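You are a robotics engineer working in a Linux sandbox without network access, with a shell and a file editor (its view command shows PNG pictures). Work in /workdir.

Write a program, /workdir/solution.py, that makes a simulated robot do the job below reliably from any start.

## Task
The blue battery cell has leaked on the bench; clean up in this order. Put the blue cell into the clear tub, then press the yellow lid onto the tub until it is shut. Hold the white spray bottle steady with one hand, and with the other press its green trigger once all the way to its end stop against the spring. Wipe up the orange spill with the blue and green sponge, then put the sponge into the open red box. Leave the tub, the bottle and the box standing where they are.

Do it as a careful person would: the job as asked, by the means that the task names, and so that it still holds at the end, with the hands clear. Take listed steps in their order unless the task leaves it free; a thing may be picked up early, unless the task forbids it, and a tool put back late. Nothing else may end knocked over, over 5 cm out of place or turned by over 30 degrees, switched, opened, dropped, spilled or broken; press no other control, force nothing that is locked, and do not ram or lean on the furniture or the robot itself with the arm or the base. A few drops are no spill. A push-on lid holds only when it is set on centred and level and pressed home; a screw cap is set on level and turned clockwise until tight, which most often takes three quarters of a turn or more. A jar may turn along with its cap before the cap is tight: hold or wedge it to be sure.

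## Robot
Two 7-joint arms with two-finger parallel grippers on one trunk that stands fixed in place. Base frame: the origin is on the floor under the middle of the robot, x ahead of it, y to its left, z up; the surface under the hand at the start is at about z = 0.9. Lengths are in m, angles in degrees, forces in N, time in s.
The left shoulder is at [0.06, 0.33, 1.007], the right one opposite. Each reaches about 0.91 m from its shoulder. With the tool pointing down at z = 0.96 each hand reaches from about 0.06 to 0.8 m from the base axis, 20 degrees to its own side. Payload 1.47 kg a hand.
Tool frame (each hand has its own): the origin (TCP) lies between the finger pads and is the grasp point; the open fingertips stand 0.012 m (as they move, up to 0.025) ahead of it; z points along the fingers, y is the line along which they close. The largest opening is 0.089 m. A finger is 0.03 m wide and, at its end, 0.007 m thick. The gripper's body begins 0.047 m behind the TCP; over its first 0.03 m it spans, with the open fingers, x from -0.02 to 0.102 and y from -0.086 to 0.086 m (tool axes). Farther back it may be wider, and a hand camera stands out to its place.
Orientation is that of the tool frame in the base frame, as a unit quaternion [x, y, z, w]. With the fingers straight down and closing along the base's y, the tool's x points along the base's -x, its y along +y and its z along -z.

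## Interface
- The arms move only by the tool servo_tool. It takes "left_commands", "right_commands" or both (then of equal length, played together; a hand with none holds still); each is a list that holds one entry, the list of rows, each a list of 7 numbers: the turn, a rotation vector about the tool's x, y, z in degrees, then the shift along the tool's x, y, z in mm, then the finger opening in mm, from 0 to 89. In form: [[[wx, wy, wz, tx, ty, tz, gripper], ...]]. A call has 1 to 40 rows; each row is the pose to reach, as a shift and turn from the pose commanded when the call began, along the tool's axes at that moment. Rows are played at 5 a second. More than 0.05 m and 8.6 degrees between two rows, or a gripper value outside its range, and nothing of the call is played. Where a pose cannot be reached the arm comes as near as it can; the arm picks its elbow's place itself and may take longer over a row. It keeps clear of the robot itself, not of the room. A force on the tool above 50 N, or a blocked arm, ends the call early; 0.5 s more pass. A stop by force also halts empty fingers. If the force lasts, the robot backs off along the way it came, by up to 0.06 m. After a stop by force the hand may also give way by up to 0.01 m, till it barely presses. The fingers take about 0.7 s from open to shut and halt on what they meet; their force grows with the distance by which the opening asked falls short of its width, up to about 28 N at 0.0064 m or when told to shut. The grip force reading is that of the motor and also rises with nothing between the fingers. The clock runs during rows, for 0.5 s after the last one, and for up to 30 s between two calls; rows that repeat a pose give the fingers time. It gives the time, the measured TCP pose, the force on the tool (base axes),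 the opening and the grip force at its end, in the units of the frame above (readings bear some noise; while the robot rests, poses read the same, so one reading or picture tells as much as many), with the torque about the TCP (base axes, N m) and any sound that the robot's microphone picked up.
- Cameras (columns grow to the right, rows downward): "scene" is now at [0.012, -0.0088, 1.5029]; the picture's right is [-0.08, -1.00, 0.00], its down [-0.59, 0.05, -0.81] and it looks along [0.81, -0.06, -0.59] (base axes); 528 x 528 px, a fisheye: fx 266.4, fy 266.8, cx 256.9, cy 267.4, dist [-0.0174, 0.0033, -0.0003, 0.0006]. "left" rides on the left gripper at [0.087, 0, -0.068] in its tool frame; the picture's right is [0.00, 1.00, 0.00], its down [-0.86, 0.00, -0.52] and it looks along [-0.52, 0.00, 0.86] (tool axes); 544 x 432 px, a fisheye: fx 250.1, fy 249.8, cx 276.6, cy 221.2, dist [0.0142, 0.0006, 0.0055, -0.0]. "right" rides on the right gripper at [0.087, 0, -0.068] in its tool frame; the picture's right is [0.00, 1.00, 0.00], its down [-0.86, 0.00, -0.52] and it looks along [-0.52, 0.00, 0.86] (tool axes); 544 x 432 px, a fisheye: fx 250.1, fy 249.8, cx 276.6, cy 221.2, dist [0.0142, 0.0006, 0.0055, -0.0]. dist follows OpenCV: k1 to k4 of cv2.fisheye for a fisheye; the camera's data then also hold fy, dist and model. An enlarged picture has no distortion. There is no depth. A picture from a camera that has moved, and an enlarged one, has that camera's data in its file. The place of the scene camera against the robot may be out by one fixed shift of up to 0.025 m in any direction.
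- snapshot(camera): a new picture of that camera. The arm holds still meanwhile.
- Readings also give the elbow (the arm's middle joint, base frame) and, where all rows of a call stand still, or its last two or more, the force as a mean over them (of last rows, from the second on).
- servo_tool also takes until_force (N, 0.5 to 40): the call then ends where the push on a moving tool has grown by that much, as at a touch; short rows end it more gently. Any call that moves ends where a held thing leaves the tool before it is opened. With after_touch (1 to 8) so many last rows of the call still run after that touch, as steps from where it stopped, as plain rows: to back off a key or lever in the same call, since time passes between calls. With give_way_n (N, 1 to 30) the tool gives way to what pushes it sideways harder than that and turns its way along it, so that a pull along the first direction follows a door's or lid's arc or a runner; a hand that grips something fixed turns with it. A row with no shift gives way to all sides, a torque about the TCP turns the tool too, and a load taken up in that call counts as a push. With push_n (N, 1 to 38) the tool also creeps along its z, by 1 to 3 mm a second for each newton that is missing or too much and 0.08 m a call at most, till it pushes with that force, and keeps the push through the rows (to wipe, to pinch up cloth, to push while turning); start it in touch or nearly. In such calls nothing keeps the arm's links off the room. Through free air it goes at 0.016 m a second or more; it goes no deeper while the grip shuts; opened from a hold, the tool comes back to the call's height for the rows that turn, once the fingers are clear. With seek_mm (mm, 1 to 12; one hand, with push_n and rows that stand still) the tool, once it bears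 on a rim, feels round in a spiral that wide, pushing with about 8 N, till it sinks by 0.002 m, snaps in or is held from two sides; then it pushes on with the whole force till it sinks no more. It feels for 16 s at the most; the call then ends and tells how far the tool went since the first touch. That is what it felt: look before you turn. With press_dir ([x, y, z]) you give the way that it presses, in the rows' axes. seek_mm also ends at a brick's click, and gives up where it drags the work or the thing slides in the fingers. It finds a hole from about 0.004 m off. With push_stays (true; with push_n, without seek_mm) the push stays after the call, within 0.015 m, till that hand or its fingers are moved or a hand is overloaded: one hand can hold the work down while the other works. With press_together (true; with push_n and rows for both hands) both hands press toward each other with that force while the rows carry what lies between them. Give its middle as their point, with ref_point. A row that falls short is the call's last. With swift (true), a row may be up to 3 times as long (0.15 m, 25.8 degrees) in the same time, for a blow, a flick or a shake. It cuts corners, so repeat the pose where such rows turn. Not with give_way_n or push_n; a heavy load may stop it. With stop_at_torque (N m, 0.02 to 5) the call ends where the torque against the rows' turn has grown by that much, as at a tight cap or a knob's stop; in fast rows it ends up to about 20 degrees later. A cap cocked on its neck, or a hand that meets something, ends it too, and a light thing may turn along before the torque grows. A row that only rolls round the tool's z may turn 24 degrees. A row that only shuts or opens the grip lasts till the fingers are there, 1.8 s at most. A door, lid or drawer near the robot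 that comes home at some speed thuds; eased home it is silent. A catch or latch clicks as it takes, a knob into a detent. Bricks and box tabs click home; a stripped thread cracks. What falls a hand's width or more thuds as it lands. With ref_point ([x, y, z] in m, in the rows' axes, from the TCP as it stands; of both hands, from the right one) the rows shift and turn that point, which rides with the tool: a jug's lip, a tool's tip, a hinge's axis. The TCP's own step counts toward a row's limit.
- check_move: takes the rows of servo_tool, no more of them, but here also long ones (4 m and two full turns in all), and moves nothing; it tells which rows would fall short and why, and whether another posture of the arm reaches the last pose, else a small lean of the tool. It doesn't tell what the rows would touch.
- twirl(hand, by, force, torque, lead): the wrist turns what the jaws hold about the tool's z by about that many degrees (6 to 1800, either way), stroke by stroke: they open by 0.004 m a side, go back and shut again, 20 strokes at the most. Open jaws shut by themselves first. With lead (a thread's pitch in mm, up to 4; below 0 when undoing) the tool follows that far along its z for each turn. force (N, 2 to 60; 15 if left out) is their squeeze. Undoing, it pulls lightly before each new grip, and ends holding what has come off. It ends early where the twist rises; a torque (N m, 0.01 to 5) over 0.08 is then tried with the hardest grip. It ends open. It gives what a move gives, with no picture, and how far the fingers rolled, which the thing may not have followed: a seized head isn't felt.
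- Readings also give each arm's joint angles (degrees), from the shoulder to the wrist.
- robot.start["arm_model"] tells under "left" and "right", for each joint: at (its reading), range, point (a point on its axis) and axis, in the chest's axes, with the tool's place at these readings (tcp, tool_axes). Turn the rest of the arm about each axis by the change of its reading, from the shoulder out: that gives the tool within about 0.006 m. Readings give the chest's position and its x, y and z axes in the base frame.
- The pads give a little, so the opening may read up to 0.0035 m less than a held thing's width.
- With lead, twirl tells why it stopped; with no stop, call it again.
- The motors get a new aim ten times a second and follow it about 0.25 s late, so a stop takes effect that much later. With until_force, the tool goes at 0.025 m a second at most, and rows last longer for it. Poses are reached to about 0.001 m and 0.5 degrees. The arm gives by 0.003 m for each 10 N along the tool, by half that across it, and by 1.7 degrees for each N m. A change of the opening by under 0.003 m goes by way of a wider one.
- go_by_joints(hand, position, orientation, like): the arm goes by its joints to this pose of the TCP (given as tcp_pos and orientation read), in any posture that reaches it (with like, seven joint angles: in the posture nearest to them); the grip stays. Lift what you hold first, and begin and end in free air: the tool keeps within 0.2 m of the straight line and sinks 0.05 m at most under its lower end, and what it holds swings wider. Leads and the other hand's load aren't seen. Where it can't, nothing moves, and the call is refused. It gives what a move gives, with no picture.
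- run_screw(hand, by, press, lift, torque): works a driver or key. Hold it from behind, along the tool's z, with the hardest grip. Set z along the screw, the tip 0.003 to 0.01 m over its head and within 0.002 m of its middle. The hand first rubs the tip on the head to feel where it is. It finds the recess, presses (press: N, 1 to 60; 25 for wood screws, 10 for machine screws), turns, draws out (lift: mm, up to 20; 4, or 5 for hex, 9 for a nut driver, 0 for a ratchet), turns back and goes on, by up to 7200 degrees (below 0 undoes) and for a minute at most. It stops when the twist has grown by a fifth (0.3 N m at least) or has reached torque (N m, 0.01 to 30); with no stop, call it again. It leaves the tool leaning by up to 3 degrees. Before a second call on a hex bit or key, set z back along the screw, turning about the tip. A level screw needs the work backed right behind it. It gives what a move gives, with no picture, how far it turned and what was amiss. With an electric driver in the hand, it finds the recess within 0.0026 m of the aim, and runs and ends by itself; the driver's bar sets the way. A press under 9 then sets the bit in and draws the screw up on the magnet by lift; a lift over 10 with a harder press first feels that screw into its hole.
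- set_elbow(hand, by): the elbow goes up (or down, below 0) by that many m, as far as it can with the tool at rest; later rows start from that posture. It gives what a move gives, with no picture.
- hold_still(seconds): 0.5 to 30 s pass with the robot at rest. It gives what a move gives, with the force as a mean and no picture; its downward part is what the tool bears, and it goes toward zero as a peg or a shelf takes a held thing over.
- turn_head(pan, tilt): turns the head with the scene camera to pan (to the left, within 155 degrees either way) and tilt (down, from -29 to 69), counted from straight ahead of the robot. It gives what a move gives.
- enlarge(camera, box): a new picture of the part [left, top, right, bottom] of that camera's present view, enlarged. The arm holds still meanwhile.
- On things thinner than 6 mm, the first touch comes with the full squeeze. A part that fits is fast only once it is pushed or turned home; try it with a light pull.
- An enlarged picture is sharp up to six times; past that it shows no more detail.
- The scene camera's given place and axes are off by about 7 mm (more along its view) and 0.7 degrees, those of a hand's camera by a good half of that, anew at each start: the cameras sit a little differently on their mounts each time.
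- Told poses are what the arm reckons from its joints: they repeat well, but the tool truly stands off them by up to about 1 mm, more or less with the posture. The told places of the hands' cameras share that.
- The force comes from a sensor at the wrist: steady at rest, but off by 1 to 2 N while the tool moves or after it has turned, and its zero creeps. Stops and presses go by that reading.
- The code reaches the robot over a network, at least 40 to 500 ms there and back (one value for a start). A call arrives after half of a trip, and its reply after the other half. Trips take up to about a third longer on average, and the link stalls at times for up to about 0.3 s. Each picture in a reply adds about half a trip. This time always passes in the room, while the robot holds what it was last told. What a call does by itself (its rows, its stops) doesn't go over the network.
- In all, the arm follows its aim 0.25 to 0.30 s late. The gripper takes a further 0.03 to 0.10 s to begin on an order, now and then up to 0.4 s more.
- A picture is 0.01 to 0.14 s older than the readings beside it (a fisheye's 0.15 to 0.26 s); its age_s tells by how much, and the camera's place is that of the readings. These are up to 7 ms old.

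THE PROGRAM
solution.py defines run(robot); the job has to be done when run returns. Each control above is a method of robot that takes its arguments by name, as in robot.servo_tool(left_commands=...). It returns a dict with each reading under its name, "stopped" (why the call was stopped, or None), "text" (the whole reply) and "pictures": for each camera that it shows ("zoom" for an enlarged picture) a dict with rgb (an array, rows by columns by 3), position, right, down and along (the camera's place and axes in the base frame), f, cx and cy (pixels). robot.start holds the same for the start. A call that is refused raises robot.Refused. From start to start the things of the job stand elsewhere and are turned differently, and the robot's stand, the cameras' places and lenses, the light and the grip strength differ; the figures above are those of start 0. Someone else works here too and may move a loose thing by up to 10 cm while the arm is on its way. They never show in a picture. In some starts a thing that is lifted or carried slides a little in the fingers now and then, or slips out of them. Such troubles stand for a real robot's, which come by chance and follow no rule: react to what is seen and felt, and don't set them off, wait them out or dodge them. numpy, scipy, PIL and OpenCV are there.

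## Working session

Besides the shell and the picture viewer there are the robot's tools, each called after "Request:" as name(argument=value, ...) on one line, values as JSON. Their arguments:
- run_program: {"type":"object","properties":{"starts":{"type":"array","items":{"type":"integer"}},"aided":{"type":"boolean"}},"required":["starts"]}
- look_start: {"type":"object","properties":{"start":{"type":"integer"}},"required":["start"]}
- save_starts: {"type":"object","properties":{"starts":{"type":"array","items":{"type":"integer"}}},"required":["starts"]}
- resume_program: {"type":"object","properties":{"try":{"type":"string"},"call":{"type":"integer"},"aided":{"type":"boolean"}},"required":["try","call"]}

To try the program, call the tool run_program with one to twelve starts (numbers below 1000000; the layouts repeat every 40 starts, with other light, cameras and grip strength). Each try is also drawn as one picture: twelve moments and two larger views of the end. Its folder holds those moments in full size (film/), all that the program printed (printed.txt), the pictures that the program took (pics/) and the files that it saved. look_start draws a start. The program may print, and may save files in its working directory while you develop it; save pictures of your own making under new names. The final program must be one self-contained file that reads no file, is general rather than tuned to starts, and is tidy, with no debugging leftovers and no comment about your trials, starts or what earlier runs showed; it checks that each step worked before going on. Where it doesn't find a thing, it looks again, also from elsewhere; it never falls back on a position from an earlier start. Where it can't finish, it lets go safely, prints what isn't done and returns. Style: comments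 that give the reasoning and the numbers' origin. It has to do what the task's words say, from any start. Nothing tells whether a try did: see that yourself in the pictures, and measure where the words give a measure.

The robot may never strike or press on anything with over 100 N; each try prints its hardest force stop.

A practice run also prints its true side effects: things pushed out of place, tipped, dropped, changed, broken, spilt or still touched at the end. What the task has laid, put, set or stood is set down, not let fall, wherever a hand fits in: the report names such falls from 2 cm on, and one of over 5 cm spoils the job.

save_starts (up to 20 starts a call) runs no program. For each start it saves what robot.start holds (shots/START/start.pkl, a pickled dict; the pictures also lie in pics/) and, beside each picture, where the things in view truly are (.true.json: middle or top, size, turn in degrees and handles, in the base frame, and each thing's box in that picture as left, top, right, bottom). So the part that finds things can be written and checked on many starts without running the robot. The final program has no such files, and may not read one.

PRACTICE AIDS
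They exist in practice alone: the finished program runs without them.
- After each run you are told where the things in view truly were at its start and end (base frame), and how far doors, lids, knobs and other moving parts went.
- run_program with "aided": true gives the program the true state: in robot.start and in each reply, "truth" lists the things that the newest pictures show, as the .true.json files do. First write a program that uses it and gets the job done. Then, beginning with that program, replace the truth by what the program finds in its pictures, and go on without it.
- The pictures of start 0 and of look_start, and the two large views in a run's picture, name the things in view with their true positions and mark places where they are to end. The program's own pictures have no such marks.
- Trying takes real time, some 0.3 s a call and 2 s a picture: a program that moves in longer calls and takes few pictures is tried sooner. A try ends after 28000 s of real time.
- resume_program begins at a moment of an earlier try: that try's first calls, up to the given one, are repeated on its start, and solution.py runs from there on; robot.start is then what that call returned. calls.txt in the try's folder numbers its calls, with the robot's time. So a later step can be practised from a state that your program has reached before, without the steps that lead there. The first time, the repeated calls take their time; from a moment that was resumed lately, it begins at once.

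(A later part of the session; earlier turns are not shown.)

Request:
run_program(starts=[1,2,3,4,11,12,14,16,19,22,30,36], aided=true)

```text
start 1: the program ran to its end; ended at 386 s after 214 calls; force stops 0; side effects: none; picture: runs/012_start1/film.png
truly, at the start (base frame, m): battery cell middle [0.43, 0.075, 0.932], turned 102.0 degrees; sample tub middle [0.614, 0.265, 0.941], turned -109.0 degrees; spray bottle middle [0.485, -0.258, 1.035], turned -28.0 degrees; spray bottle trigger middle [0.452, -0.241, 1.125], turned to -0.0 degrees (shut 0.0, open 20.0); cleaning sponge middle [0.555, -0.15, 0.916]; reject box middle [0.793, 0.108, 0.93], turned 81.0 degrees; tub lid middle [0.42, 0.3, 0.905], turned -90.0 degrees
truly, at the end (base frame, m): sample tub middle [0.613, 0.276, 0.941], turned -113.0 degrees; spray bottle middle [0.484, -0.258, 1.035], turned -28.0 degrees; spray bottle trigger middle [0.452, -0.241, 1.125], turned to -0.0 degrees (shut 0.0, open 20.0); cleaning sponge middle [0.803, 0.093, 0.95]; reject box middle [0.79, 0.11, 0.93], turned 84.0 degrees
truly, parts that move: spray bottle trigger turns from 0 (shut) to 20 (open) degrees: -0 at the start, -0 to 20 on the way, -0 at the end; reject box lid turns from 0 (shut) to 105 (open) degrees: 105 at the start, 105 to 105 on the way, 105 at the end; lift down button slides from 0 (shut) to 4 (open) mm: -0 at the start, -0 to -0 on the way, -0 at the end; contact arm turns from 0 (shut) to 108 (open) degrees: 108 at the start, 108 to 108 on the way, 108 at the end; mode dial turns from -55 (shut) to 55 (open) degrees: -0 at the start, -0 to -0 on the way, -0 at the end; start button slides from 0 (shut) to 4 (open) mm: -0 at the start, -0 to -0 on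 the way, -0 at the end; analyser power switch turns from 9 (shut) to -9 (open) degrees: 9 at the start, 9 to 9 on the way, 9 at the end; bench scale tare button slides from 0 (shut) to 2 (open) mm: -0 at the start, -0 to -0 on the way, -0 at the end
bias [0.002 0.003 0.   ] quick 0.03
While trying to wipe up the spill: stopped in row 4 (left hand): the held thing left the tool; the commanded pose is now the measured one
All done.

start 2: the program ran to its end; ended at 341 s after 185 calls; force stops 0; side effects: none; picture: runs/012_start2/film.png
truly, at the start (base frame, m): battery cell middle [0.453, 0.161, 0.932], turned -11.0 degrees; sample tub middle [0.566, 0.295, 0.941], turned -142.0 degrees; spray bottle middle [0.523, -0.303, 1.035], turned -119.0 degrees; spray bottle trigger middle [0.541, -0.271, 1.125], turned to -0.0 degrees (shut 0.0, open 20.0); cleaning sponge middle [0.575, -0.115, 0.916]; reject box middle [0.899, 0.003, 0.93], turned -43.0 degrees; contact arm middle [0.726, -0.2, 1.075], turned to 108.0 degrees (shut 0.0, open 108.0); tub lid middle [0.37, 0.25, 0.905], turned -90.0 degrees; mode dial middle [0.66, -0.285, 0.962], turned to -0.0 degrees (shut -55.0, open 55.0)
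truly, at the end (base frame, m): sample tub middle [0.562, 0.287, 0.941], turned -144.0 degrees; spray bottle middle [0.524, -0.305, 1.035], turned -119.0 degrees; spray bottle trigger middle [0.541, -0.273, 1.125], turned to -0.0 degrees (shut 0.0, open 20.0); cleaning sponge middle [0.919, -0.016, 0.957]; reject box middle [0.899, 0.003, 0.93], turned -43.0 degrees
truly, parts that move: spray bottle trigger turns from 0 (shut) to 20 (open) degrees: -0 at the start, -0 to 20 on the way, -0 at the end; contact arm turns from 0 (shut) to 108 (open) degrees: 108 at the start, 108 to 108 on the way, 108 at the end; mode dial turns from -55 (shut) to 55 (open) degrees: -0 at the start, -0 to -0 on the way, -0 at the end; sprung contact pin slides from 0 (shut) to 3 (open) mm: -0 at the start, -0 to -0 on the way, -0 at the end; start button slides from 0 (shut) to 4 (open) mm: -0 at the start, -0 to -0 on the way, -0 at the end; analyser power switch turns from 9 (shut) to -9 (open) degrees: 9 at the start, 9 to 9 on the way, 9 at the end; upper bench drawer slides from 0 (shut) to 290 (open) mm: 0 at the start, 0 to 0 on the way, 0 at the end; lower bench drawer slides from 0 (shut) to 290 (open) mm: 0 at the start, 0 to 0 on the way, 0 at the end
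bias [-0.003  0.     0.   ] quick 0.2
All done.

start 3: the program ran to its end; ended at 344 s after 212 calls; force stops 0; side effects: none; picture: runs/012_start3/film.png
truly, at the start (base frame, m): battery cell middle [0.682, 0.079, 0.932], turned 126.0 degrees; sample tub middle [0.725, 0.321, 0.941], turned 115.0 degrees; spray bottle middle [0.603, -0.341, 1.035], turned -2.0 degrees; spray bottle trigger middle [0.567, -0.34, 1.125], turned to -0.0 degrees (shut 0.0, open 20.0); cleaning sponge middle [0.673, -0.253, 0.916]; reject box middle [0.886, -0.022, 0.93], turned 142.0 degrees; tub lid middle [0.52, 0.2, 0.905], turned -90.0 degrees
truly, at the end (base frame, m): sample tub middle [0.716, 0.318, 0.941], turned 111.0 degrees; spray bottle middle [0.604, -0.342, 1.035], turned -2.0 degrees; spray bottle trigger middle [0.567, -0.341, 1.125], turned to -0.0 degrees (shut 0.0, open 20.0); cleaning sponge middle [0.876, -0.021, 0.936]; reject box middle [0.884, -0.021, 0.93], turned 142.0 degrees
truly, parts that move: spray bottle trigger turns from 0 (shut) to 20 (open) degrees: -0 at the start, -0 to 20 on the way, -0 at the end; contact arm turns from 0 (shut) to 108 (open) degrees: 108 at the start, 108 to 108 on the way, 108 at the end; mode dial turns from -55 (shut) to 55 (open) degrees: -0 at the start, -0 to -0 on the way, -0 at the end; analyser power switch turns from 9 (shut) to -9 (open) degrees: 9 at the start, 9 to 9 on the way, 9 at the end; reject box lid turns from 0 (shut) to 105 (open) degrees: 105 at the start, 105 to 105 on the way, 105 at the end; start button slides from 0 (shut) to 4 (open) mm: -0 at the start, -0 to -0 on the way, -0 at the end; bench scale tare button slides from 0 (shut) to 2 (open) mm: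 -0 at the start, -0 to -0 on the way, -0 at the end; upper bench drawer slides from 0 (shut) to 290 (open) mm: 0 at the start, 0 to 0 on the way, 0 at the end
bias [0.    0.003 0.   ] quick 0.03
While trying to wipe up the spill: stopped (left hand): the held thing left the tool; the commanded pose is now the measured one
All done.

start 4: the program ran to its end; ended at 312 s after 195 calls; force stops 0; side effects: pad was dropped, not set down; cleaning sponge was let fall 9 cm into its place; picture: runs/012_start4/film.png
truly, at the start (base frame, m): battery cell middle [0.525, 0.083, 0.932], turned 62.0 degrees; sample tub middle [0.725, 0.225, 0.941], turned 5.0 degrees; spray bottle middle [0.543, -0.425, 1.035], turned 73.0 degrees; spray bottle trigger middle [0.532, -0.461, 1.125], turned to -0.0 degrees (shut 0.0, open 20.0); cleaning sponge middle [0.663, 0.062, 0.916]; reject box middle [0.822, -0.037, 0.93], turned 148.0 degrees; tub lid middle [0.47, 0.25, 0.905], turned -90.0 degrees
truly, at the end (base frame, m): sample tub middle [0.719, 0.228, 0.941], turned 5.0 degrees; spray bottle middle [0.545, -0.426, 1.035], turned 74.0 degrees; spray bottle trigger middle [0.534, -0.461, 1.125], turned to -0.0 degrees (shut 0.0, open 20.0); cleaning sponge middle [0.814, -0.032, 0.92]; reject box middle [0.82, -0.038, 0.93], turned 149.0 degrees
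truly, parts that move: spray bottle trigger turns from 0 (shut) to 20 (open) degrees: -0 at the start, -0 to 20 on the way, -0 at the end; air valve turns from 90 (shut) to 0 (open) degrees: 0 at the start, 0 to 0 on the way, 0 at the end; lift down button slides from 0 (shut) to 4 (open) mm: -0 at the start, -0 to -0 on the way, -0 at the end; contact arm turns from 0 (shut) to 108 (open) degrees: 108 at the start, 108 to 108 on the way, 108 at the end; mode dial turns from -55 (shut) to 55 (open) degrees: -0 at the start, -0 to -0 on the way, -0 at the end; start button slides from 0 (shut) to 4 (open) mm: -0 at the start, -0 to -0 on the way, -0 at the end; reject box lid turns from 0 (shut) to 105 (open) degrees: 105 at the start, 105 to 105 on the way, 105 at the end; analyser power switch turns from 9 (shut) to -9 (open) degrees: 9 at the start, 9 to 9 on the way, 9 at the end
bias [ 0.002 -0.002  0.   ] quick 0.03
All done.

start 11: the program ran to its end; ended at 337 s after 181 calls; force stops 0; side effects: none; picture: runs/012_start11/film.png
truly, at the start (base frame, m): battery cell middle [0.526, 0.086, 0.932], turned 13.0 degrees; sample tub middle [0.729, 0.196, 0.941], turned -172.0 degrees; spray bottle middle [0.476, -0.338, 1.035], turned -22.0 degrees; spray bottle trigger middle [0.442, -0.325, 1.125], turned to -0.0 degrees (shut 0.0, open 20.0); cleaning sponge middle [0.63, 0.075, 0.916]; reject box middle [0.906, -0.022, 0.93], turned -88.0 degrees; tub lid middle [0.47, 0.25, 0.905], turned -90.0 degrees
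truly, at the end (base frame, m): sample tub middle [0.727, 0.196, 0.941], turned -171.0 degrees; spray bottle middle [0.477, -0.34, 1.035], turned -22.0 degrees; spray bottle trigger middle [0.443, -0.326, 1.125], turned to -0.0 degrees (shut 0.0, open 20.0); cleaning sponge middle [0.908, -0.045, 0.936]; reject box middle [0.906, -0.022, 0.93], turned -88.0 degrees
truly, parts that move: spray bottle trigger turns from 0 (shut) to 20 (open) degrees: -0 at the start, -0 to 20 on the way, -0 at the end; bench scale tare button slides from 0 (shut) to 2 (open) mm: -0 at the start, -0 to -0 on the way, -0 at the end; sprung contact pin slides from 0 (shut) to 3 (open) mm: -0 at the start, -0 to -0 on the way, -0 at the end; contact arm turns from 0 (shut) to 108 (open) degrees: 108 at the start, 108 to 108 on the way, 108 at the end; mode dial turns from -55 (shut) to 55 (open) degrees: -0 at the start, -0 to -0 on the way, -0 at the end; start button slides from 0 (shut) to 4 (open) mm: -0 at the start, -0 to -0 on the way, -0 at the end; analyser power switch turns from 9 (shut) to -9 (open) degrees: 9 at the start, 9 to 9 on the way, 9 at the end; upper bench drawer slides from 0 (shut) to 290 (open) mm: 0 at the start, 0 to 0 on the way, 0 at the end
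bias [ 0.    -0.004  0.   ] quick 0.2
All done.

start 12: the program ran to its end; ended at 278 s after 176 calls; force stops 0; side effects: none; picture: runs/012_start12/film.png
truly, at the start (base frame, m): battery cell middle [0.655, -0.031, 0.932], turned -129.0 degrees; sample tub middle [0.563, 0.439, 0.941], turned 130.0 degrees; spray bottle middle [0.394, -0.125, 1.035], turned -70.0 degrees; spray bottle trigger middle [0.382, -0.09, 1.125], turned to -0.0 degrees (shut 0.0, open 20.0); cleaning sponge middle [0.644, 0.054, 0.916]; reject box middle [0.832, -0.073, 0.93], turned 163.0 degrees; bench scale tare button middle [0.644, -0.545, 0.919], slid to -0.0 (shut 0.0, open 0.002); tub lid middle [0.47, 0.25, 0.905], turned -90.0 degrees; bench scale middle [0.73, -0.49, 0.909], turned -90.0 degrees; start button middle [0.75, -0.353, 0.955], slid to -0.0 (shut 0.0, open 0.004)
truly, at the end (base frame, m): sample tub middle [0.56, 0.44, 0.941], turned 133.0 degrees; spray bottle middle [0.394, -0.125, 1.035], turned -70.0 degrees; spray bottle trigger middle [0.382, -0.091, 1.125], turned to -0.0 degrees (shut 0.0, open 20.0); cleaning sponge middle [0.813, -0.071, 0.92]; reject box middle [0.831, -0.073, 0.93], turned 164.0 degrees
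truly, parts that move: spray bottle trigger turns from 0 (shut) to 20 (open) degrees: -0 at the start, -0 to 20 on the way, -0 at the end; bench scale tare button slides from 0 (shut) to 2 (open) mm: -0 at the start, -0 to -0 on the way, -0 at the end; start button slides from 0 (shut) to 4 (open) mm: -0 at the start, -0 to -0 on the way, -0 at the end; mode dial turns from -55 (shut) to 55 (open) degrees: -0 at the start, -0 to -0 on the way, -0 at the end; contact arm turns from 0 (shut) to 108 (open) degrees: 108 at the start, 108 to 108 on the way, 108 at the end; analyser power switch turns from 9 (shut) to -9 (open) degrees: 9 at the start, 9 to 9 on the way, 9 at the end; reject box lid turns from 0 (shut) to 105 (open) degrees: 105 at the start, 105 to 105 on the way, 105 at the end; air valve turns from 90 (shut) to 0 (open) degrees: 0 at the start, 0 to 0 on the way, 0 at the end
bias [ 0.    -0.004  0.   ] quick 0.2
All done.

start 14: the program ran to its end; ended at 249 s after 167 calls; force stops 0; side effects: cleaning sponge was let fall 3 cm into its place; picture: runs/012_start14/film.png
truly, at the start (base frame, m): battery cell middle [0.617, 0.179, 0.932], turned -66.0 degrees; sample tub middle [0.548, 0.417, 0.941], turned -123.0 degrees; spray bottle middle [0.493, -0.35, 1.035], turned -28.0 degrees; spray bottle trigger middle [0.46, -0.333, 1.125], turned to -0.0 degrees (shut 0.0, open 20.0); cleaning sponge middle [0.636, -0.241, 0.916]; reject box middle [0.789, -0.005, 0.93], turned -178.0 degrees; tub lid middle [0.47, 0.25, 0.905], turned -90.0 degrees
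truly, at the end (base frame, m): sample tub middle [0.545, 0.418, 0.941], turned -122.0 degrees; spray bottle middle [0.493, -0.351, 1.035], turned -28.0 degrees; spray bottle trigger middle [0.461, -0.334, 1.125], turned to -0.0 degrees (shut 0.0, open 20.0); cleaning sponge middle [0.785, -0.012, 0.92]; reject box middle [0.786, -0.007, 0.93], turned -175.0 degrees
truly, parts that move: spray bottle trigger turns from 0 (shut) to 20 (open) degrees: -0 at the start, -0 to 20 on the way, -0 at the end; sprung contact pin slides from 0 (shut) to 3 (open) mm: -0 at the start, -0 to -0 on the way, -0 at the end; contact arm turns from 0 (shut) to 108 (open) degrees: 108 at the start, 108 to 108 on the way, 108 at the end; mode dial turns from -55 (shut) to 55 (open) degrees: -0 at the start, -0 to -0 on the way, -0 at the end; start button slides from 0 (shut) to 4 (open) mm: -0 at the start, -0 to -0 on the way, -0 at the end; analyser power switch turns from 9 (shut) to -9 (open) degrees: 9 at the start, 9 to 9 on the way, 9 at the end; reject box lid turns from 0 (shut) to 105 (open) degrees: 105 at the start, 105 to 105 on the way, 105 at the end; bench scale tare button slides from 0 (shut) to 2 (open) mm: -0 at the start, -0 to -0 on the way, -0 at the end
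bias [ 0.    -0.004  0.   ] quick 0.2
All done.

start 16: the program ran to its end; ended at 279 s after 184 calls; force stops 0; side effects: cleaning sponge was let fall 3 cm into its place; picture: runs/012_start16/film.png
truly, at the start (base frame, m): battery cell middle [0.445, 0.104, 0.932], turned -138.0 degrees; sample tub middle [0.579, 0.361, 0.941], turned 116.0 degrees; spray bottle middle [0.383, -0.348, 1.035], turned 165.0 degrees; spray bottle trigger middle [0.418, -0.358, 1.125], turned to -0.0 degrees (shut 0.0, open 20.0); cleaning sponge middle [0.578, -0.221, 0.916]; reject box middle [0.615, 0.098, 0.93], turned 171.0 degrees; tub lid middle [0.42, 0.25, 0.905], turned -90.0 degrees; reject box lid middle [0.604, 0.029, 1.015], turned to 105.0 degrees (shut 0.0, open 105.0)
truly, at the end (base frame, m): sample tub middle [0.577, 0.361, 0.941], turned 117.0 degrees; spray bottle middle [0.382, -0.348, 1.035], turned 165.0 degrees; spray bottle trigger middle [0.417, -0.357, 1.125], turned to -0.0 degrees (shut 0.0, open 20.0); cleaning sponge middle [0.631, 0.09, 0.92]; reject box middle [0.614, 0.097, 0.93], turned 171.0 degrees
truly, parts that move: spray bottle trigger turns from 0 (shut) to 20 (open) degrees: -0 at the start, -0 to 20 on the way, -0 at the end; reject box lid turns from 0 (shut) to 105 (open) degrees: 105 at the start, 105 to 105 on the way, 105 at the end; contact arm turns from 0 (shut) to 108 (open) degrees: 108 at the start, 108 to 108 on the way, 108 at the end; mode dial turns from -55 (shut) to 55 (open) degrees: -0 at the start, -0 to -0 on the way, -0 at the end; start button slides from 0 (shut) to 4 (open) mm: -0 at the start, -0 to -0 on the way, -0 at the end; analyser power switch turns from 9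 (shut) to -9 (open) degrees: 9 at the start, 9 to 9 on the way, 9 at the end; air valve turns from 90 (shut) to 0 (open) degrees: 0 at the start, 0 to 0 on the way, 0 at the end; upper bench drawer slides from 0 (shut) to 290 (open) mm: 0 at the start, 0 to 0 on the way, 0 at the end
bias [ 0.    -0.004  0.   ] quick 0.2
All done.

start 19: the program ran to its end; ended at 310 s after 192 calls; force stops 0; side effects: none; picture: runs/012_start19/film.png
truly, at the start (base frame, m): battery cell middle [0.406, -0.032, 0.932], turned 92.0 degrees; sample tub middle [0.685, 0.425, 0.941], turned -109.0 degrees; spray bottle middle [0.604, -0.258, 1.035], turned 64.0 degrees; spray bottle trigger middle [0.588, -0.291, 1.125], turned to -0.0 degrees (shut 0.0, open 20.0); cleaning sponge middle [0.776, -0.043, 0.916]; reject box middle [0.695, 0.185, 0.93], turned -82.0 degrees; tub lid middle [0.47, 0.25, 0.905], turned -90.0 degrees; reject box lid middle [0.765, 0.194, 1.015], turned to 105.0 degrees (shut 0.0, open 105.0)
truly, at the end (base frame, m): sample tub middle [0.683, 0.427, 0.941], turned -110.0 degrees; spray bottle middle [0.604, -0.256, 1.035], turned 64.0 degrees; spray bottle trigger middle [0.587, -0.289, 1.125], turned to -0.0 degrees (shut 0.0, open 20.0); cleaning sponge middle [0.7, 0.191, 0.92]; reject box middle [0.695, 0.185, 0.93], turned -82.0 degrees
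truly, parts that move: spray bottle trigger turns from 0 (shut) to 20 (open) degrees: -0 at the start, -0 to 20 on the way, -0 at the end; reject box lid turns from 0 (shut) to 105 (open) degrees: 105 at the start, 105 to 105 on the way, 105 at the end; contact arm turns from 0 (shut) to 108 (open) degrees: 108 at the start, 108 to 108 on the way, 108 at the end; mode dial turns from -55 (shut) to 55 (open) degrees: -0 at the start, -0 to -0 on the way, -0 at the end; start button slides from 0 (shut) to 4 (open) mm: -0 at the start, -0 to -0 on the way, -0 at the end; analyser power switch turns from 9 (shut) to -9 (open) degrees: 9 at the start, 9 to 9 on the way, 9 at the end; lift down button slides from 0 (shut) to 4 (open) mm: -0 at the start, -0 to -0 on the way, -0 at the end; air valve turns from 90 (shut) to 0 (open) degrees: 0 at the start, 0 to 0 on the way, 0 at the end
bias [0.003 0.    0.   ] quick 0.2
All done.

start 22: the program ran to its end; ended at 271 s after 180 calls; force stops 0; side effects: none; picture: runs/012_start22/film.png
truly, at the start (base frame, m): battery cell middle [0.638, 0.06, 0.932], turned 117.0 degrees; sample tub middle [0.633, 0.436, 0.941], turned 4.0 degrees; spray bottle middle [0.508, -0.19, 1.035], turned -31.0 degrees; spray bottle trigger middle [0.476, -0.171, 1.125], turned to -0.0 degrees (shut 0.0, open 20.0); cleaning sponge middle [0.643, -0.203, 0.916]; reject box middle [0.826, 0.061, 0.93], turned 2.0 degrees; tub lid middle [0.47, 0.25, 0.905], turned -90.0 degrees
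truly, at the end (base frame, m): sample tub middle [0.632, 0.439, 0.941], turned 5.0 degrees; spray bottle middle [0.509, -0.189, 1.035], turned -31.0 degrees; spray bottle trigger middle [0.477, -0.17, 1.125], turned to -0.0 degrees (shut 0.0, open 20.0); cleaning sponge middle [0.803, 0.067, 0.936]; reject box middle [0.825, 0.061, 0.93], turned 2.0 degrees
truly, parts that move: spray bottle trigger turns from 0 (shut) to 20 (open) degrees: -0 at the start, -0 to 20 on the way, -0 at the end; reject box lid turns from 0 (shut) to 105 (open) degrees: 105 at the start, 105 to 105 on the way, 105 at the end; sprung contact pin slides from 0 (shut) to 3 (open) mm: -0 at the start, -0 to -0 on the way, -0 at the end; contact arm turns from 0 (shut) to 108 (open) degrees: 108 at the start, 108 to 108 on the way, 108 at the end; mode dial turns from -55 (shut) to 55 (open) degrees: -0 at the start, -0 to -0 on the way, -0 at the end; start button slides from 0 (shut) to 4 (open) mm: -0 at the start, -0 to -0 on the way, -0 at the end; analyser power switch turns from 9 (shut) to -9 (open) degrees: 9 at the start, 9 to 9 on the way, 9 at the end; bench scale tare button slides from 0 (shut) to 2 (open) mm: -0 at the start, -0 to -0 on the way, -0 at the end
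bias [ 0.002 -0.002  0.   ] quick 0.03
All done.

start 30: the program ran to its end; ended at 273 s after 179 calls; force stops 0; side effects: cleaning sponge was let fall 3 cm into its place; picture: runs/012_start30/film.png
truly, at the start (base frame, m): battery cell middle [0.44, 0.193, 0.932], turned 15.0 degrees; sample tub middle [0.514, 0.363, 0.941], turned 150.0 degrees; spray bottle middle [0.254, -0.152, 1.035], turned 149.0 degrees; spray bottle trigger middle [0.286, -0.171, 1.125], turned to -0.0 degrees (shut 0.0, open 20.0); cleaning sponge middle [0.488, -0.043, 0.916]; reject box middle [0.813, 0.097, 0.93], turned -159.0 degrees; contact arm middle [0.676, -0.05, 1.075], turned to 108.0 degrees (shut 0.0, open 108.0); mode dial middle [0.61, -0.135, 0.962], turned to -0.0 degrees (shut -55.0, open 55.0); tub lid middle [0.32, 0.4, 0.905], turned -90.0 degrees; start button middle [0.6, -0.203, 0.955], slid to -0.0 (shut 0.0, open 0.004); cell analyser middle [0.635, -0.12, 0.961], turned -90.0 degrees; analyser power switch middle [0.652, -0.203, 0.956], turned to 9.0 degrees (shut 9.0, open -9.0)
truly, at the end (base frame, m): sample tub middle [0.511, 0.374, 0.941], turned 145.0 degrees; spray bottle middle [0.253, -0.151, 1.035], turned 149.0 degrees; spray bottle trigger middle [0.284, -0.17, 1.125], turned to -0.0 degrees (shut 0.0, open 20.0); cleaning sponge middle [0.83, 0.096, 0.92]; reject box middle [0.813, 0.096, 0.93], turned -158.0 degrees
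truly, parts that move: spray bottle trigger turns from 0 (shut) to 20 (open) degrees: -0 at the start, -0 to 20 on the way, -0 at the end; contact arm turns from 0 (shut) to 108 (open) degrees: 108 at the start, 108 to 108 on the way, 108 at the end; mode dial turns from -55 (shut) to 55 (open) degrees: -0 at the start, -0 to -0 on the way, -0 at the end; start button slides from 0 (shut) to 4 (open) mm: -0 at the start, -0 to -0 on the way, -0 at the end; analyser power switch turns from 9 (shut) to -9 (open) degrees: 9 at the start, 9 to 9 on the way, 9 at the end; lift down button slides from 0 (shut) to 4 (open) mm: -0 at the start, -0 to -0 on the way, -0 at the end; reject box lid turns from 0 (shut) to 105 (open) degrees: 105 at the start, 105 to 105 on the way, 105 at the end; upper bench drawer slides from 0 (shut) to 290 (open) mm: 0 at the start, 0 to 0 on the way, 0 at the end
bias [0.002 0.003 0.   ] quick 0.03
All done.

start 36: the program ran to its end; ended at 298 s after 176 calls; force stops 0; side effects: none; picture: runs/012_start36/film.png
truly, at the start (base frame, m): battery cell middle [0.461, -0.016, 0.932], turned 161.0 degrees; sample tub middle [0.602, 0.374, 0.941], turned -125.0 degrees; spray bottle middle [0.387, -0.495, 1.035], turned 79.0 degrees; spray bottle trigger middle [0.379, -0.531, 1.125], turned to -0.0 degrees (shut 0.0, open 20.0); cleaning sponge middle [0.596, -0.26, 0.916]; reject box middle [0.858, -0.086, 0.93], turned 64.0 degrees; tub lid middle [0.42, 0.2, 0.905], turned -90.0 degrees; contact arm middle [0.776, -0.25, 1.075], turned to 108.0 degrees (shut 0.0, open 108.0); reject box lid middle [0.795, -0.055, 1.015], turned to 105.0 degrees (shut 0.0, open 105.0)
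truly, at the end (base frame, m): sample tub middle [0.597, 0.37, 0.941], turned -125.0 degrees; spray bottle middle [0.386, -0.495, 1.035], turned 78.0 degrees; spray bottle trigger middle [0.379, -0.531, 1.125], turned to -0.0 degrees (shut 0.0, open 20.0); cleaning sponge middle [0.88, -0.089, 0.951]; reject box middle [0.858, -0.086, 0.93], turned 63.0 degrees
truly, parts that move: spray bottle trigger turns from 0 (shut) to 20 (open) degrees: -0 at the start, -0 to 20 on the way, -0 at the end; contact arm turns from 0 (shut) to 108 (open) degrees: 108 at the start, 108 to 108 on the way, 108 at the end; reject box lid turns from 0 (shut) to 105 (open) degrees: 105 at the start, 105 to 105 on the way, 105 at the end; sprung contact pin slides from 0 (shut) to 3 (open) mm: -0 at the start, -0 to -0 on the way, -0 at the end; mode dial turns from -55 (shut) to 55 (open) degrees: -0 at the start, -0 to -0 on the way, -0 at the end; start button slides from 0 (shut) to 4 (open) mm: -0 at the start, -0 to -0 on the way, -0 at the end; analyser power switch turns from 9 (shut) to -9 (open) degrees: 9 at the start, 9 to 9 on the way, 9 at the end; bench scale tare button slides from 0 (shut) to 2 (open) mm: -0 at the start, -0 to -0 on the way, -0 at the end
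bias [0.    0.003 0.   ] quick 0.03
All done.
```

```bash
cd /workdir; for s in 4 14 2 1; do echo "#### $s"; sed -n '/== box_the_sponge/,/== stand_clear/p' runs/012_start$s/log.txt | grep -v go_by | cut -c1-220; done
```

```text
#### 4
== box_the_sponge
      moved cleaning sponge [0.562, 0.053, 1.002] -> [0.681, 0.038, 1.02] tilt None yaw None 
      moved cleaning sponge [0.681, 0.038, 1.02] -> [0.797, 0.076, 1.047] tilt None yaw None 
      moved cleaning sponge [0.797, 0.076, 1.047] -> [0.812, -0.027, 1.018] tilt None yaw None 
184 snapshot {'camera': 'left'}
      moved cleaning sponge [0.812, -0.027, 1.018] -> [0.812, -0.028, 1.014] tilt None yaw None 
185 servo l 297.3 [0.8099, -0.0217, 1.0628] F [0.5, 0.0, -0.4] w 0.0393 4.1  
      moved cleaning sponge [0.812, -0.028, 1.014] -> [0.813, -0.027, 1.016] tilt None yaw None 
186 servo l 299.2 [0.8101, -0.0217, 1.0074] F [0.3, 0.1, -0.4] w 0.0393 4.3  
      moved cleaning sponge [0.813, -0.027, 1.016] -> [0.813, -0.027, 0.96] tilt None yaw None 
187 servo l 301.9 [0.8103, -0.0224, 0.991] F [0.3, -0.2, 1.4] w 0.0393 5.3  stopped in row 10 (left hand): the force on the tool changed by as much as was asked; the commanded pose now lies on the
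      moved cleaning sponge [0.813, -0.027, 0.96] -> [0.813, -0.027, 0.947] tilt None yaw None 
188 servo l 303.2 [0.8105, -0.0221, 0.9908] F [0.9, 0.9, -0.4] w 0.07 0.0  
      moved cleaning sponge [0.813, -0.027, 0.947] -> [0.814, -0.029, 0.95] tilt None yaw None 
      moved reject box [0.822, -0.037, 0.93] -> [0.82, -0.038, 0.93] tilt 0 yaw 149.0 
      moved reject box lid [0.784, -0.096, 1.015] -> [0.784, -0.098, 1.015] tilt None yaw None 105.0
189 servo l 305.1 [0.8087, -0.0217, 1.0632] F [0.1, 0.1, -0.2] w 0.07 0.0  
      moved cleaning sponge [0.814, -0.029, 0.95] -> [0.81, -0.042, 1.012] tilt None yaw None 
      moved cleaning sponge [0.81, -0.042, 1.012] -> [0.814, -0.032, 0.92] tilt None yaw None 
191 snapshot {'camera': 'left'}
== stand_clear
#### 14
== box_the_sponge
      moved cleaning sponge [0.485, -0.052, 1.022] -> [0.636, -0.011, 1.063] tilt None yaw None 
      moved cleaning sponge [0.636, -0.011, 1.063] -> [0.778, -0.008, 1.011] tilt None yaw None 
155 snapshot {'camera': 'right'}
      moved cleaning sponge [0.778, -0.008, 1.011] -> [0.779, -0.01, 1.011] tilt None yaw None 
156 servo r 232.3 [0.7636, -0.0056, 1.0308] F [0.7, -0.4, -0.2] w 0.0403 7.8  
157 servo r 234.3 [0.7632, -0.0061, 0.9799] F [0.0, -0.3, -0.3] w 0.0403 7.5  
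      moved cleaning sponge [0.778, -0.009, 1.011] -> [0.778, -0.01, 0.961] tilt None yaw None 
158 servo r 236.6 [0.7632, -0.0058, 0.9659] F [0.5, 1.4, -0.7] w 0.04 7.7  stopped in row 8 (right hand): the force on the tool changed by as much as was asked; the commanded pose now lies on the
      moved cleaning sponge [0.778, -0.01, 0.961] -> [0.778, -0.009, 0.947] tilt None yaw None 
159 servo r 237.9 [0.7638, -0.0075, 0.9676] F [-0.2, -0.9, 2.8] w 0.0673 0.1  
      moved cleaning sponge [0.778, -0.009, 0.947] -> [0.774, -0.012, 0.955] tilt None yaw None 
      moved reject box [0.789, -0.005, 0.93] -> [0.787, -0.008, 0.931] tilt 1 yaw -176.0 
      moved reject box lid [0.791, -0.075, 1.015] -> [0.792, -0.079, 1.015] tilt None yaw None 105.0
160 servo r 239.7 [0.7639, -0.0068, 1.0295] F [0.2, 0.4, 0.4] w 0.0701 0.0  
      moved cleaning sponge [0.774, -0.012, 0.955] -> [0.785, -0.012, 0.92] tilt None yaw None 
      moved reject box [0.787, -0.008, 0.931] -> [0.786, -0.007, 0.93] tilt 0 yaw -175.0 
      moved reject box lid [0.792, -0.079, 1.015] -> [0.792, -0.077, 1.015] tilt None yaw None 105.0
162 snapshot {'camera': 'right'}
== stand_clear
#### 2
== box_the_sponge
      moved cleaning sponge [0.463, -0.14, 0.996] -> [0.584, 0.001, 1.068] tilt None yaw None 
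      moved cleaning sponge [0.584, 0.001, 1.068] -> [0.807, -0.068, 1.154] tilt None yaw None 
      moved cleaning sponge [0.807, -0.068, 1.154] -> [0.911, -0.001, 1.025] tilt None yaw None 
174 snapshot {'camera': 'right'}
175 servo r 320.3 [0.8741, -0.0016, 1.0578] F [-0.2, 0.2, -0.5] w 0.0396 4.0  
176 servo r 322.2 [0.8738, -0.0015, 1.0133] F [-0.2, 0.4, -0.8] w 0.0396 3.6  
      moved cleaning sponge [0.912, 0.0, 1.025] -> [0.912, 0.0, 0.98] tilt None yaw None 
177 servo r 325.1 [0.8742, -0.0012, 0.9906] F [-0.1, 0.1, -0.1] w 0.0396 4.2  
      moved cleaning sponge [0.912, 0.0, 0.98] -> [0.912, 0.0, 0.958] tilt None yaw None 
178 servo r 326.6 [0.8742, -0.0012, 0.9908] F [-0.2, 0.0, 0.0] w 0.0704 0.1  
      moved cleaning sponge [0.912, 0.0, 0.958] -> [0.907, -0.003, 0.957] tilt None yaw None 
179 servo r 328.5 [0.8741, -0.0019, 1.058] F [0.3, 0.0, 0.1] w 0.0704 0.1  
      moved cleaning sponge [0.907, -0.003, 0.957] -> [0.919, -0.016, 0.957] tilt None yaw None 
181 snapshot {'camera': 'right'}
== stand_clear
#### 1
== box_the_sponge
      moved cleaning sponge [0.508, 0.093, 0.994] -> [0.519, -0.045, 1.394] tilt None yaw None 
      moved cleaning sponge [0.519, -0.045, 1.394] -> [0.796, 0.094, 1.021] tilt None yaw None 
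202 snapshot {'camera': 'left'}
203 servo l 366.9 [0.8004, 0.1313, 1.0582] F [-0.4, 0.1, -0.3] w 0.0387 3.7  
204 servo l 368.9 [0.8005, 0.1308, 1.0058] F [1.4, -0.7, 0.4] w 0.0387 3.0  
      moved cleaning sponge [0.797, 0.094, 1.022] -> [0.796, 0.094, 0.969] tilt None yaw None 
      moved reject box lid [0.724, 0.118, 1.015] -> [0.722, 0.118, 1.015] tilt None yaw None 105.0
205 servo l 370.5 [0.7997, 0.1311, 1.0002] F [1.4, -0.5, 0.5] w 0.0387 3.3  stopped in row 4 (left hand): the force on the tool changed by as much as was asked; the commanded pose now lies on the 
      moved cleaning sponge [0.796, 0.094, 0.969] -> [0.795, 0.094, 0.964] tilt None yaw None 
      moved reject box [0.792, 0.108, 0.931] -> [0.79, 0.11, 0.93] tilt 0 yaw 84.0 
      moved reject box lid [0.722, 0.118, 1.015] -> [0.72, 0.118, 1.015] tilt None yaw None 105.0
206 servo l 372.3 [0.8007, 0.1317, 1.0005] F [0.2, 0.0, -0.4] w 0.0695 0.1  
      moved cleaning sponge [0.795, 0.094, 0.964] -> [0.803, 0.093, 0.95] tilt None yaw None 
207 servo l 373.9 [0.8004, 0.1322, 1.0569] F [0.2, -0.1, 0.1] w 0.0695 0.1  
210 snapshot {'camera': 'left'}
== stand_clear
```

```bash
cd /workdir && for s in 1 2 3 4 11 12 14 16 19 22 30 36; do echo "#### $s $(head -1 runs/012_start$s/printed.txt)"; sed -n '/== shut_the_tub/,/== spray/p' runs/012_start$s/log.txt | grep -E "moved (tub lid|sample tub)|snap" | tail -7 | sed -e 's/moved//' | cut -c1-170; done
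```

```text
#### 1 bias [0.002 0.003 0.   ] quick 0.03
73 snapshot {'camera': 'left'}
       tub lid [0.614, 0.273, 0.993] -> [0.614, 0.273, 0.991] tilt 13 yaw -121.0 
       tub lid [0.614, 0.273, 0.991] -> [0.613, 0.274, 0.985] tilt 4 yaw -120.0 
78 snapshot {'camera': 'left'}
81 snapshot {'camera': 'left'}
       tub lid [0.613, 0.274, 0.985] -> [0.613, 0.275, 0.982] tilt 0 yaw -117.0 
85 servo l 130.5 [0.6137, 0.2743, 1.0096] F [-2.8, -1.7, 20.8] w 0.0 22.0   heard: snap
#### 2 bias [-0.003  0.     0.   ] quick 0.2
       tub lid [0.561, 0.289, 0.993] -> [0.561, 0.289, 0.991] tilt 12 yaw -24.0 
       tub lid [0.561, 0.289, 0.991] -> [0.56, 0.288, 0.982] tilt 0 yaw -24.0 
86 snapshot {'camera': 'left'}
89 snapshot {'camera': 'left'}
93 servo l 157.2 [0.5614, 0.2875, 1.0095] F [-5.2, 1.2, 18.3] w 0.0 18.2   heard: snap
       sample tub [0.56, 0.288, 0.941] -> [0.562, 0.287, 0.941] tilt 0 yaw -144.0 
       tub lid [0.56, 0.288, 0.982] -> [0.562, 0.287, 0.981] tilt 0 yaw -24.0 
#### 3 bias [0.    0.003 0.   ] quick 0.03
72 snapshot {'camera': 'left'}
       tub lid [0.72, 0.321, 0.994] -> [0.72, 0.321, 0.992] tilt 14 yaw -90.0 
       sample tub [0.719, 0.32, 0.941] -> [0.717, 0.318, 0.941] tilt 0 yaw 111.0 
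       tub lid [0.72, 0.321, 0.992] -> [0.716, 0.317, 0.982] tilt 0 yaw -91.0 
78 snapshot {'camera': 'left'}
81 snapshot {'camera': 'left'}
85 servo l 119.1 [0.7192, 0.3122, 1.0133] F [-2.2, 0.7, 15.8] w 0.0 21.9   heard: snap
#### 4 bias [ 0.002 -0.002  0.   ] quick 0.03
       tub lid [0.721, 0.226, 0.991] -> [0.72, 0.227, 0.982] tilt 0 yaw -106.0 
81 snapshot {'camera': 'left'}
84 snapshot {'camera': 'left'}
88 servo l 130.4 [0.7257, 0.2246, 1.0135] F [-2.4, -1.1, 16.1] w 0.0 21.9   heard: snap
       tub lid [0.72, 0.226, 0.982] -> [0.721, 0.227, 0.981] tilt 0 yaw -106.0 
       sample tub [0.721, 0.227, 0.941] -> [0.719, 0.228, 0.941] tilt 0 yaw 5.0 
       tub lid [0.721, 0.227, 0.981] -> [0.719, 0.228, 0.981] tilt 0 yaw -106.0 
#### 11 bias [ 0.    -0.004  0.   ] quick 0.2
       tub lid [0.727, 0.196, 0.992] -> [0.727, 0.196, 0.99] tilt 12 yaw -113.0 
       tub lid [0.727, 0.196, 0.99] -> [0.726, 0.197, 0.985] tilt 4 yaw -113.0 
82 snapshot {'camera': 'left'}
85 snapshot {'camera': 'left'}
89 servo l 153.1 [0.7324, 0.199, 1.0135] F [-3.7, 1.4, 14.7] w 0.0 21.9   heard: snap
       sample tub [0.725, 0.198, 0.941] -> [0.728, 0.196, 0.941] tilt 0 yaw -171.0 
       tub lid [0.726, 0.197, 0.985] -> [0.728, 0.196, 0.981] tilt 0 yaw -113.0 
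#### 12 bias [ 0.    -0.004  0.   ] quick 0.2
       tub lid [0.558, 0.439, 0.993] -> [0.559, 0.438, 0.99] tilt 12 yaw -104.0 
       tub lid [0.559, 0.438, 0.99] -> [0.559, 0.44, 0.985] tilt 4 yaw -103.0 
81 snapshot {'camera': 'left'}
84 snapshot {'camera': 'left'}
88 servo l 117.4 [0.5607, 0.4401, 1.0128] F [0.2, 0.1, -0.2] w 0.0 23.0  stopped in row 12 (left hand): the force on the tool changed by as much as was asked; the command
       sample tub [0.558, 0.441, 0.941] -> [0.56, 0.44, 0.941] tilt 0 yaw 133.0 
       tub lid [0.559, 0.44, 0.985] -> [0.56, 0.44, 0.981] tilt 0 yaw -101.0 
#### 14 bias [ 0.    -0.004  0.   ] quick 0.2
       tub lid [0.559, 0.405, 0.989] -> [0.545, 0.416, 0.993] tilt 12 yaw -102.0 
79 snapshot {'camera': 'left'}
       tub lid [0.545, 0.417, 0.993] -> [0.545, 0.416, 0.991] tilt 12 yaw -102.0 
       tub lid [0.545, 0.416, 0.991] -> [0.544, 0.417, 0.982] tilt 0 yaw -102.0 
85 snapshot {'camera': 'left'}
88 snapshot {'camera': 'left'}
92 servo l 131.4 [0.5448, 0.4171, 1.0105] F [0.2, 0.2, 1.6] w 0.0 22.0  stopped in row 10 (left hand): the force on the tool changed by as much as was asked; the commande
#### 16 bias [ 0.    -0.004  0.   ] quick 0.2
81 snapshot {'camera': 'left'}
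84 snapshot {'camera': 'left'}
88 servo l 118.1 [0.5772, 0.3642, 1.0097] F [-2.5, 0.2, 21.5] w 0.0 21.7   heard: snap
       sample tub [0.576, 0.364, 0.941] -> [0.578, 0.363, 0.941] tilt 0 yaw 117.0 
       tub lid [0.577, 0.363, 0.985] -> [0.578, 0.363, 0.981] tilt 0 yaw -118.0 
       sample tub [0.578, 0.363, 0.941] -> [0.577, 0.361, 0.941] tilt 0 yaw 117.0 
       tub lid [0.578, 0.363, 0.981] -> [0.577, 0.361, 0.981] tilt 0 yaw -118.0 
#### 19 bias [0.003 0.    0.   ] quick 0.2
77 snapshot {'camera': 'left'}
       tub lid [0.684, 0.427, 0.991] -> [0.683, 0.427, 0.985] tilt 4 yaw -94.0 
83 snapshot {'camera': 'left'}
86 snapshot {'camera': 'left'}
90 servo l 128.0 [0.6836, 0.4268, 1.01] F [-2.5, -1.6, 18.3] w 0.0 22.1   heard: snap
       sample tub [0.682, 0.428, 0.941] -> [0.684, 0.428, 0.941] tilt 0 yaw -110.0 
       tub lid [0.683, 0.427, 0.985] -> [0.684, 0.428, 0.981] tilt 0 yaw -93.0 
#### 22 bias [ 0.002 -0.002  0.   ] quick 0.03
       tub lid [0.631, 0.438, 0.995] -> [0.631, 0.438, 0.993] tilt 14 yaw -103.0 
       tub lid [0.631, 0.438, 0.993] -> [0.63, 0.439, 0.985] tilt 3 yaw -102.0 
77 snapshot {'camera': 'left'}
80 snapshot {'camera': 'left'}
84 servo l 114.9 [0.6302, 0.4401, 1.009] F [-4.6, -1.4, 20.1] w 0.0 21.9   heard: snap
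       sample tub [0.629, 0.44, 0.941] -> [0.632, 0.439, 0.941] tilt 0 yaw 5.0 
       tub lid [0.63, 0.439, 0.985] -> [0.632, 0.439, 0.981] tilt 0 yaw -102.0 
#### 30 bias [0.002 0.003 0.   ] quick 0.03
75 snapshot {'camera': 'left'}
       tub lid [0.512, 0.371, 0.994] -> [0.512, 0.371, 0.991] tilt 13 yaw -127.0 
       tub lid [0.512, 0.371, 0.991] -> [0.51, 0.374, 0.982] tilt 0 yaw -126.0 
81 snapshot {'camera': 'left'}
84 snapshot {'camera': 'left'}
88 servo l 115.8 [0.5115, 0.3739, 1.0105] F [-0.6, -0.1, 2.6] w 0.0 22.7  stopped in row 10 (left hand): the force on the tool changed by as much as was asked; the comman
       tub lid [0.51, 0.374, 0.982] -> [0.511, 0.373, 0.981] tilt 0 yaw -126.0 
#### 36 bias [0.    0.003 0.   ] quick 0.03
73 snapshot {'camera': 'left'}
       tub lid [0.598, 0.372, 0.993] -> [0.598, 0.372, 0.991] tilt 12 yaw -47.0 
       tub lid [0.598, 0.372, 0.991] -> [0.596, 0.371, 0.982] tilt 0 yaw -47.0 
79 snapshot {'camera': 'left'}
82 snapshot {'camera': 'left'}
86 servo l 135.4 [0.5973, 0.3702, 1.0089] F [-4.2, 1.5, 21.4] w 0.0 21.1   heard: snap
       tub lid [0.596, 0.371, 0.982] -> [0.598, 0.37, 0.981] tilt 0 yaw -47.0 
```

```bash
cd /workdir && grep -c snap runs/012_start*/log.txt >/dev/null; for s in 1 2 3 4 11 12 14 16 19 22 30 36; do echo -n "$s:$(grep -c 'heard: snap' runs/012_start$s/log.txt) "; done; echo; ls runs/012_start4/film runs/012_start4/pics | tr '\n' ' '; cat dev/mont.py
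```

```text
1:1 2:1 3:1 4:1 11:1 12:1 14:1 16:1 19:1 22:1 30:1 36:1 
runs/012_start4/film: 00_0s.png 01_16s.png 02_37s.png 03_56s.png 04_75s.png 05_99s.png 06_121s.png 07_155s.png 08_184s.png 09_219s.png 10_276s.png 11_312s.png  runs/012_start4/pics: 000_left.json 000_left.png 000_right.json 000_right.png 000_scene.json 000_scene.png 008_left.json 008_left.png 009_right.json 009_right.png 010_scene.json 010_scene.png 015_left.json 015_left.png 021_right.json 021_right.png 027_scene.json 027_scene.png 030_left.json 030_left.png 035_left.json 035_left.png 044_left.json 044_left.png 052_left.json 052_left.png 056_left.json 056_left.png 061_left.json 061_left.png 069_left.json 069_left.png 074_left.json 074_left.png 079_left.json 079_left.png 084_left.json 084_left.png 091_left.json 091_left.png 098_left.json 098_left.png 102_left.json 102_left.png 116_right.json 116_right.png 127_left.json 127_left.png 139_right.json 139_right.png 152_right.json 152_right.png 168_right.json 168_right.png 173_right.json 173_right.png 180_left.json 180_left.png 187_left.json 187_left.png 213_left.json 213_left.png 218_left.json 218_left.png 225_left.json 225_left.png import sys,cv2,numpy as np
def mont(files,out,cols=3,scale=1.0,labels=None):
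    ims=[cv2.imread(f) if isinstance(f,str) else f for f in files]
    ims=[cv2.resize(i,None,fx=scale,fy=scale,interpolation=cv2.INTER_AREA if scale<1 else cv2.INTER_CUBIC) for i in ims]
    h=max(i.shape[0] for i in ims);w=max(i.shape[1] for i in ims)
    rows=(len(ims)+cols-1)//cols
    M=np.zeros((rows*h,cols*w,3),np.uint8)
    for k,i in enumerate(ims):
        r,c=divmod(k,cols);M[r*h:r*h+i.shape[0],c*w:c*w+i.shape[1]]=i
        l=labels[k] if labels else (files[k][-28:] if isinstance(files[k],str) else str(k))
        cv2.putText(M,l,(c*w+3,r*h+14),0,0.45,(0,0,0),3);cv2.putText(M,l,(c*w+3,r*h+14),0,0.45,(0,255,255),1)
    cv2.imwrite(out,M)
if __name__=='__main__':
    mont(sys.argv[4:],sys.argv[1],int(sys.argv[2]),float(sys.argv[3]))
```

```bash
cd /workdir && L=""; for s in 4 14 16 30 1 2 36 11; do a=$(ls runs/012_start$s/pics/*.png | tail -2 | tr '\n' ' '); L="$L $a"; done; python3 dev/mont.py /tmp/m.png 4 0.8 $L
```

```text
(no output)
```

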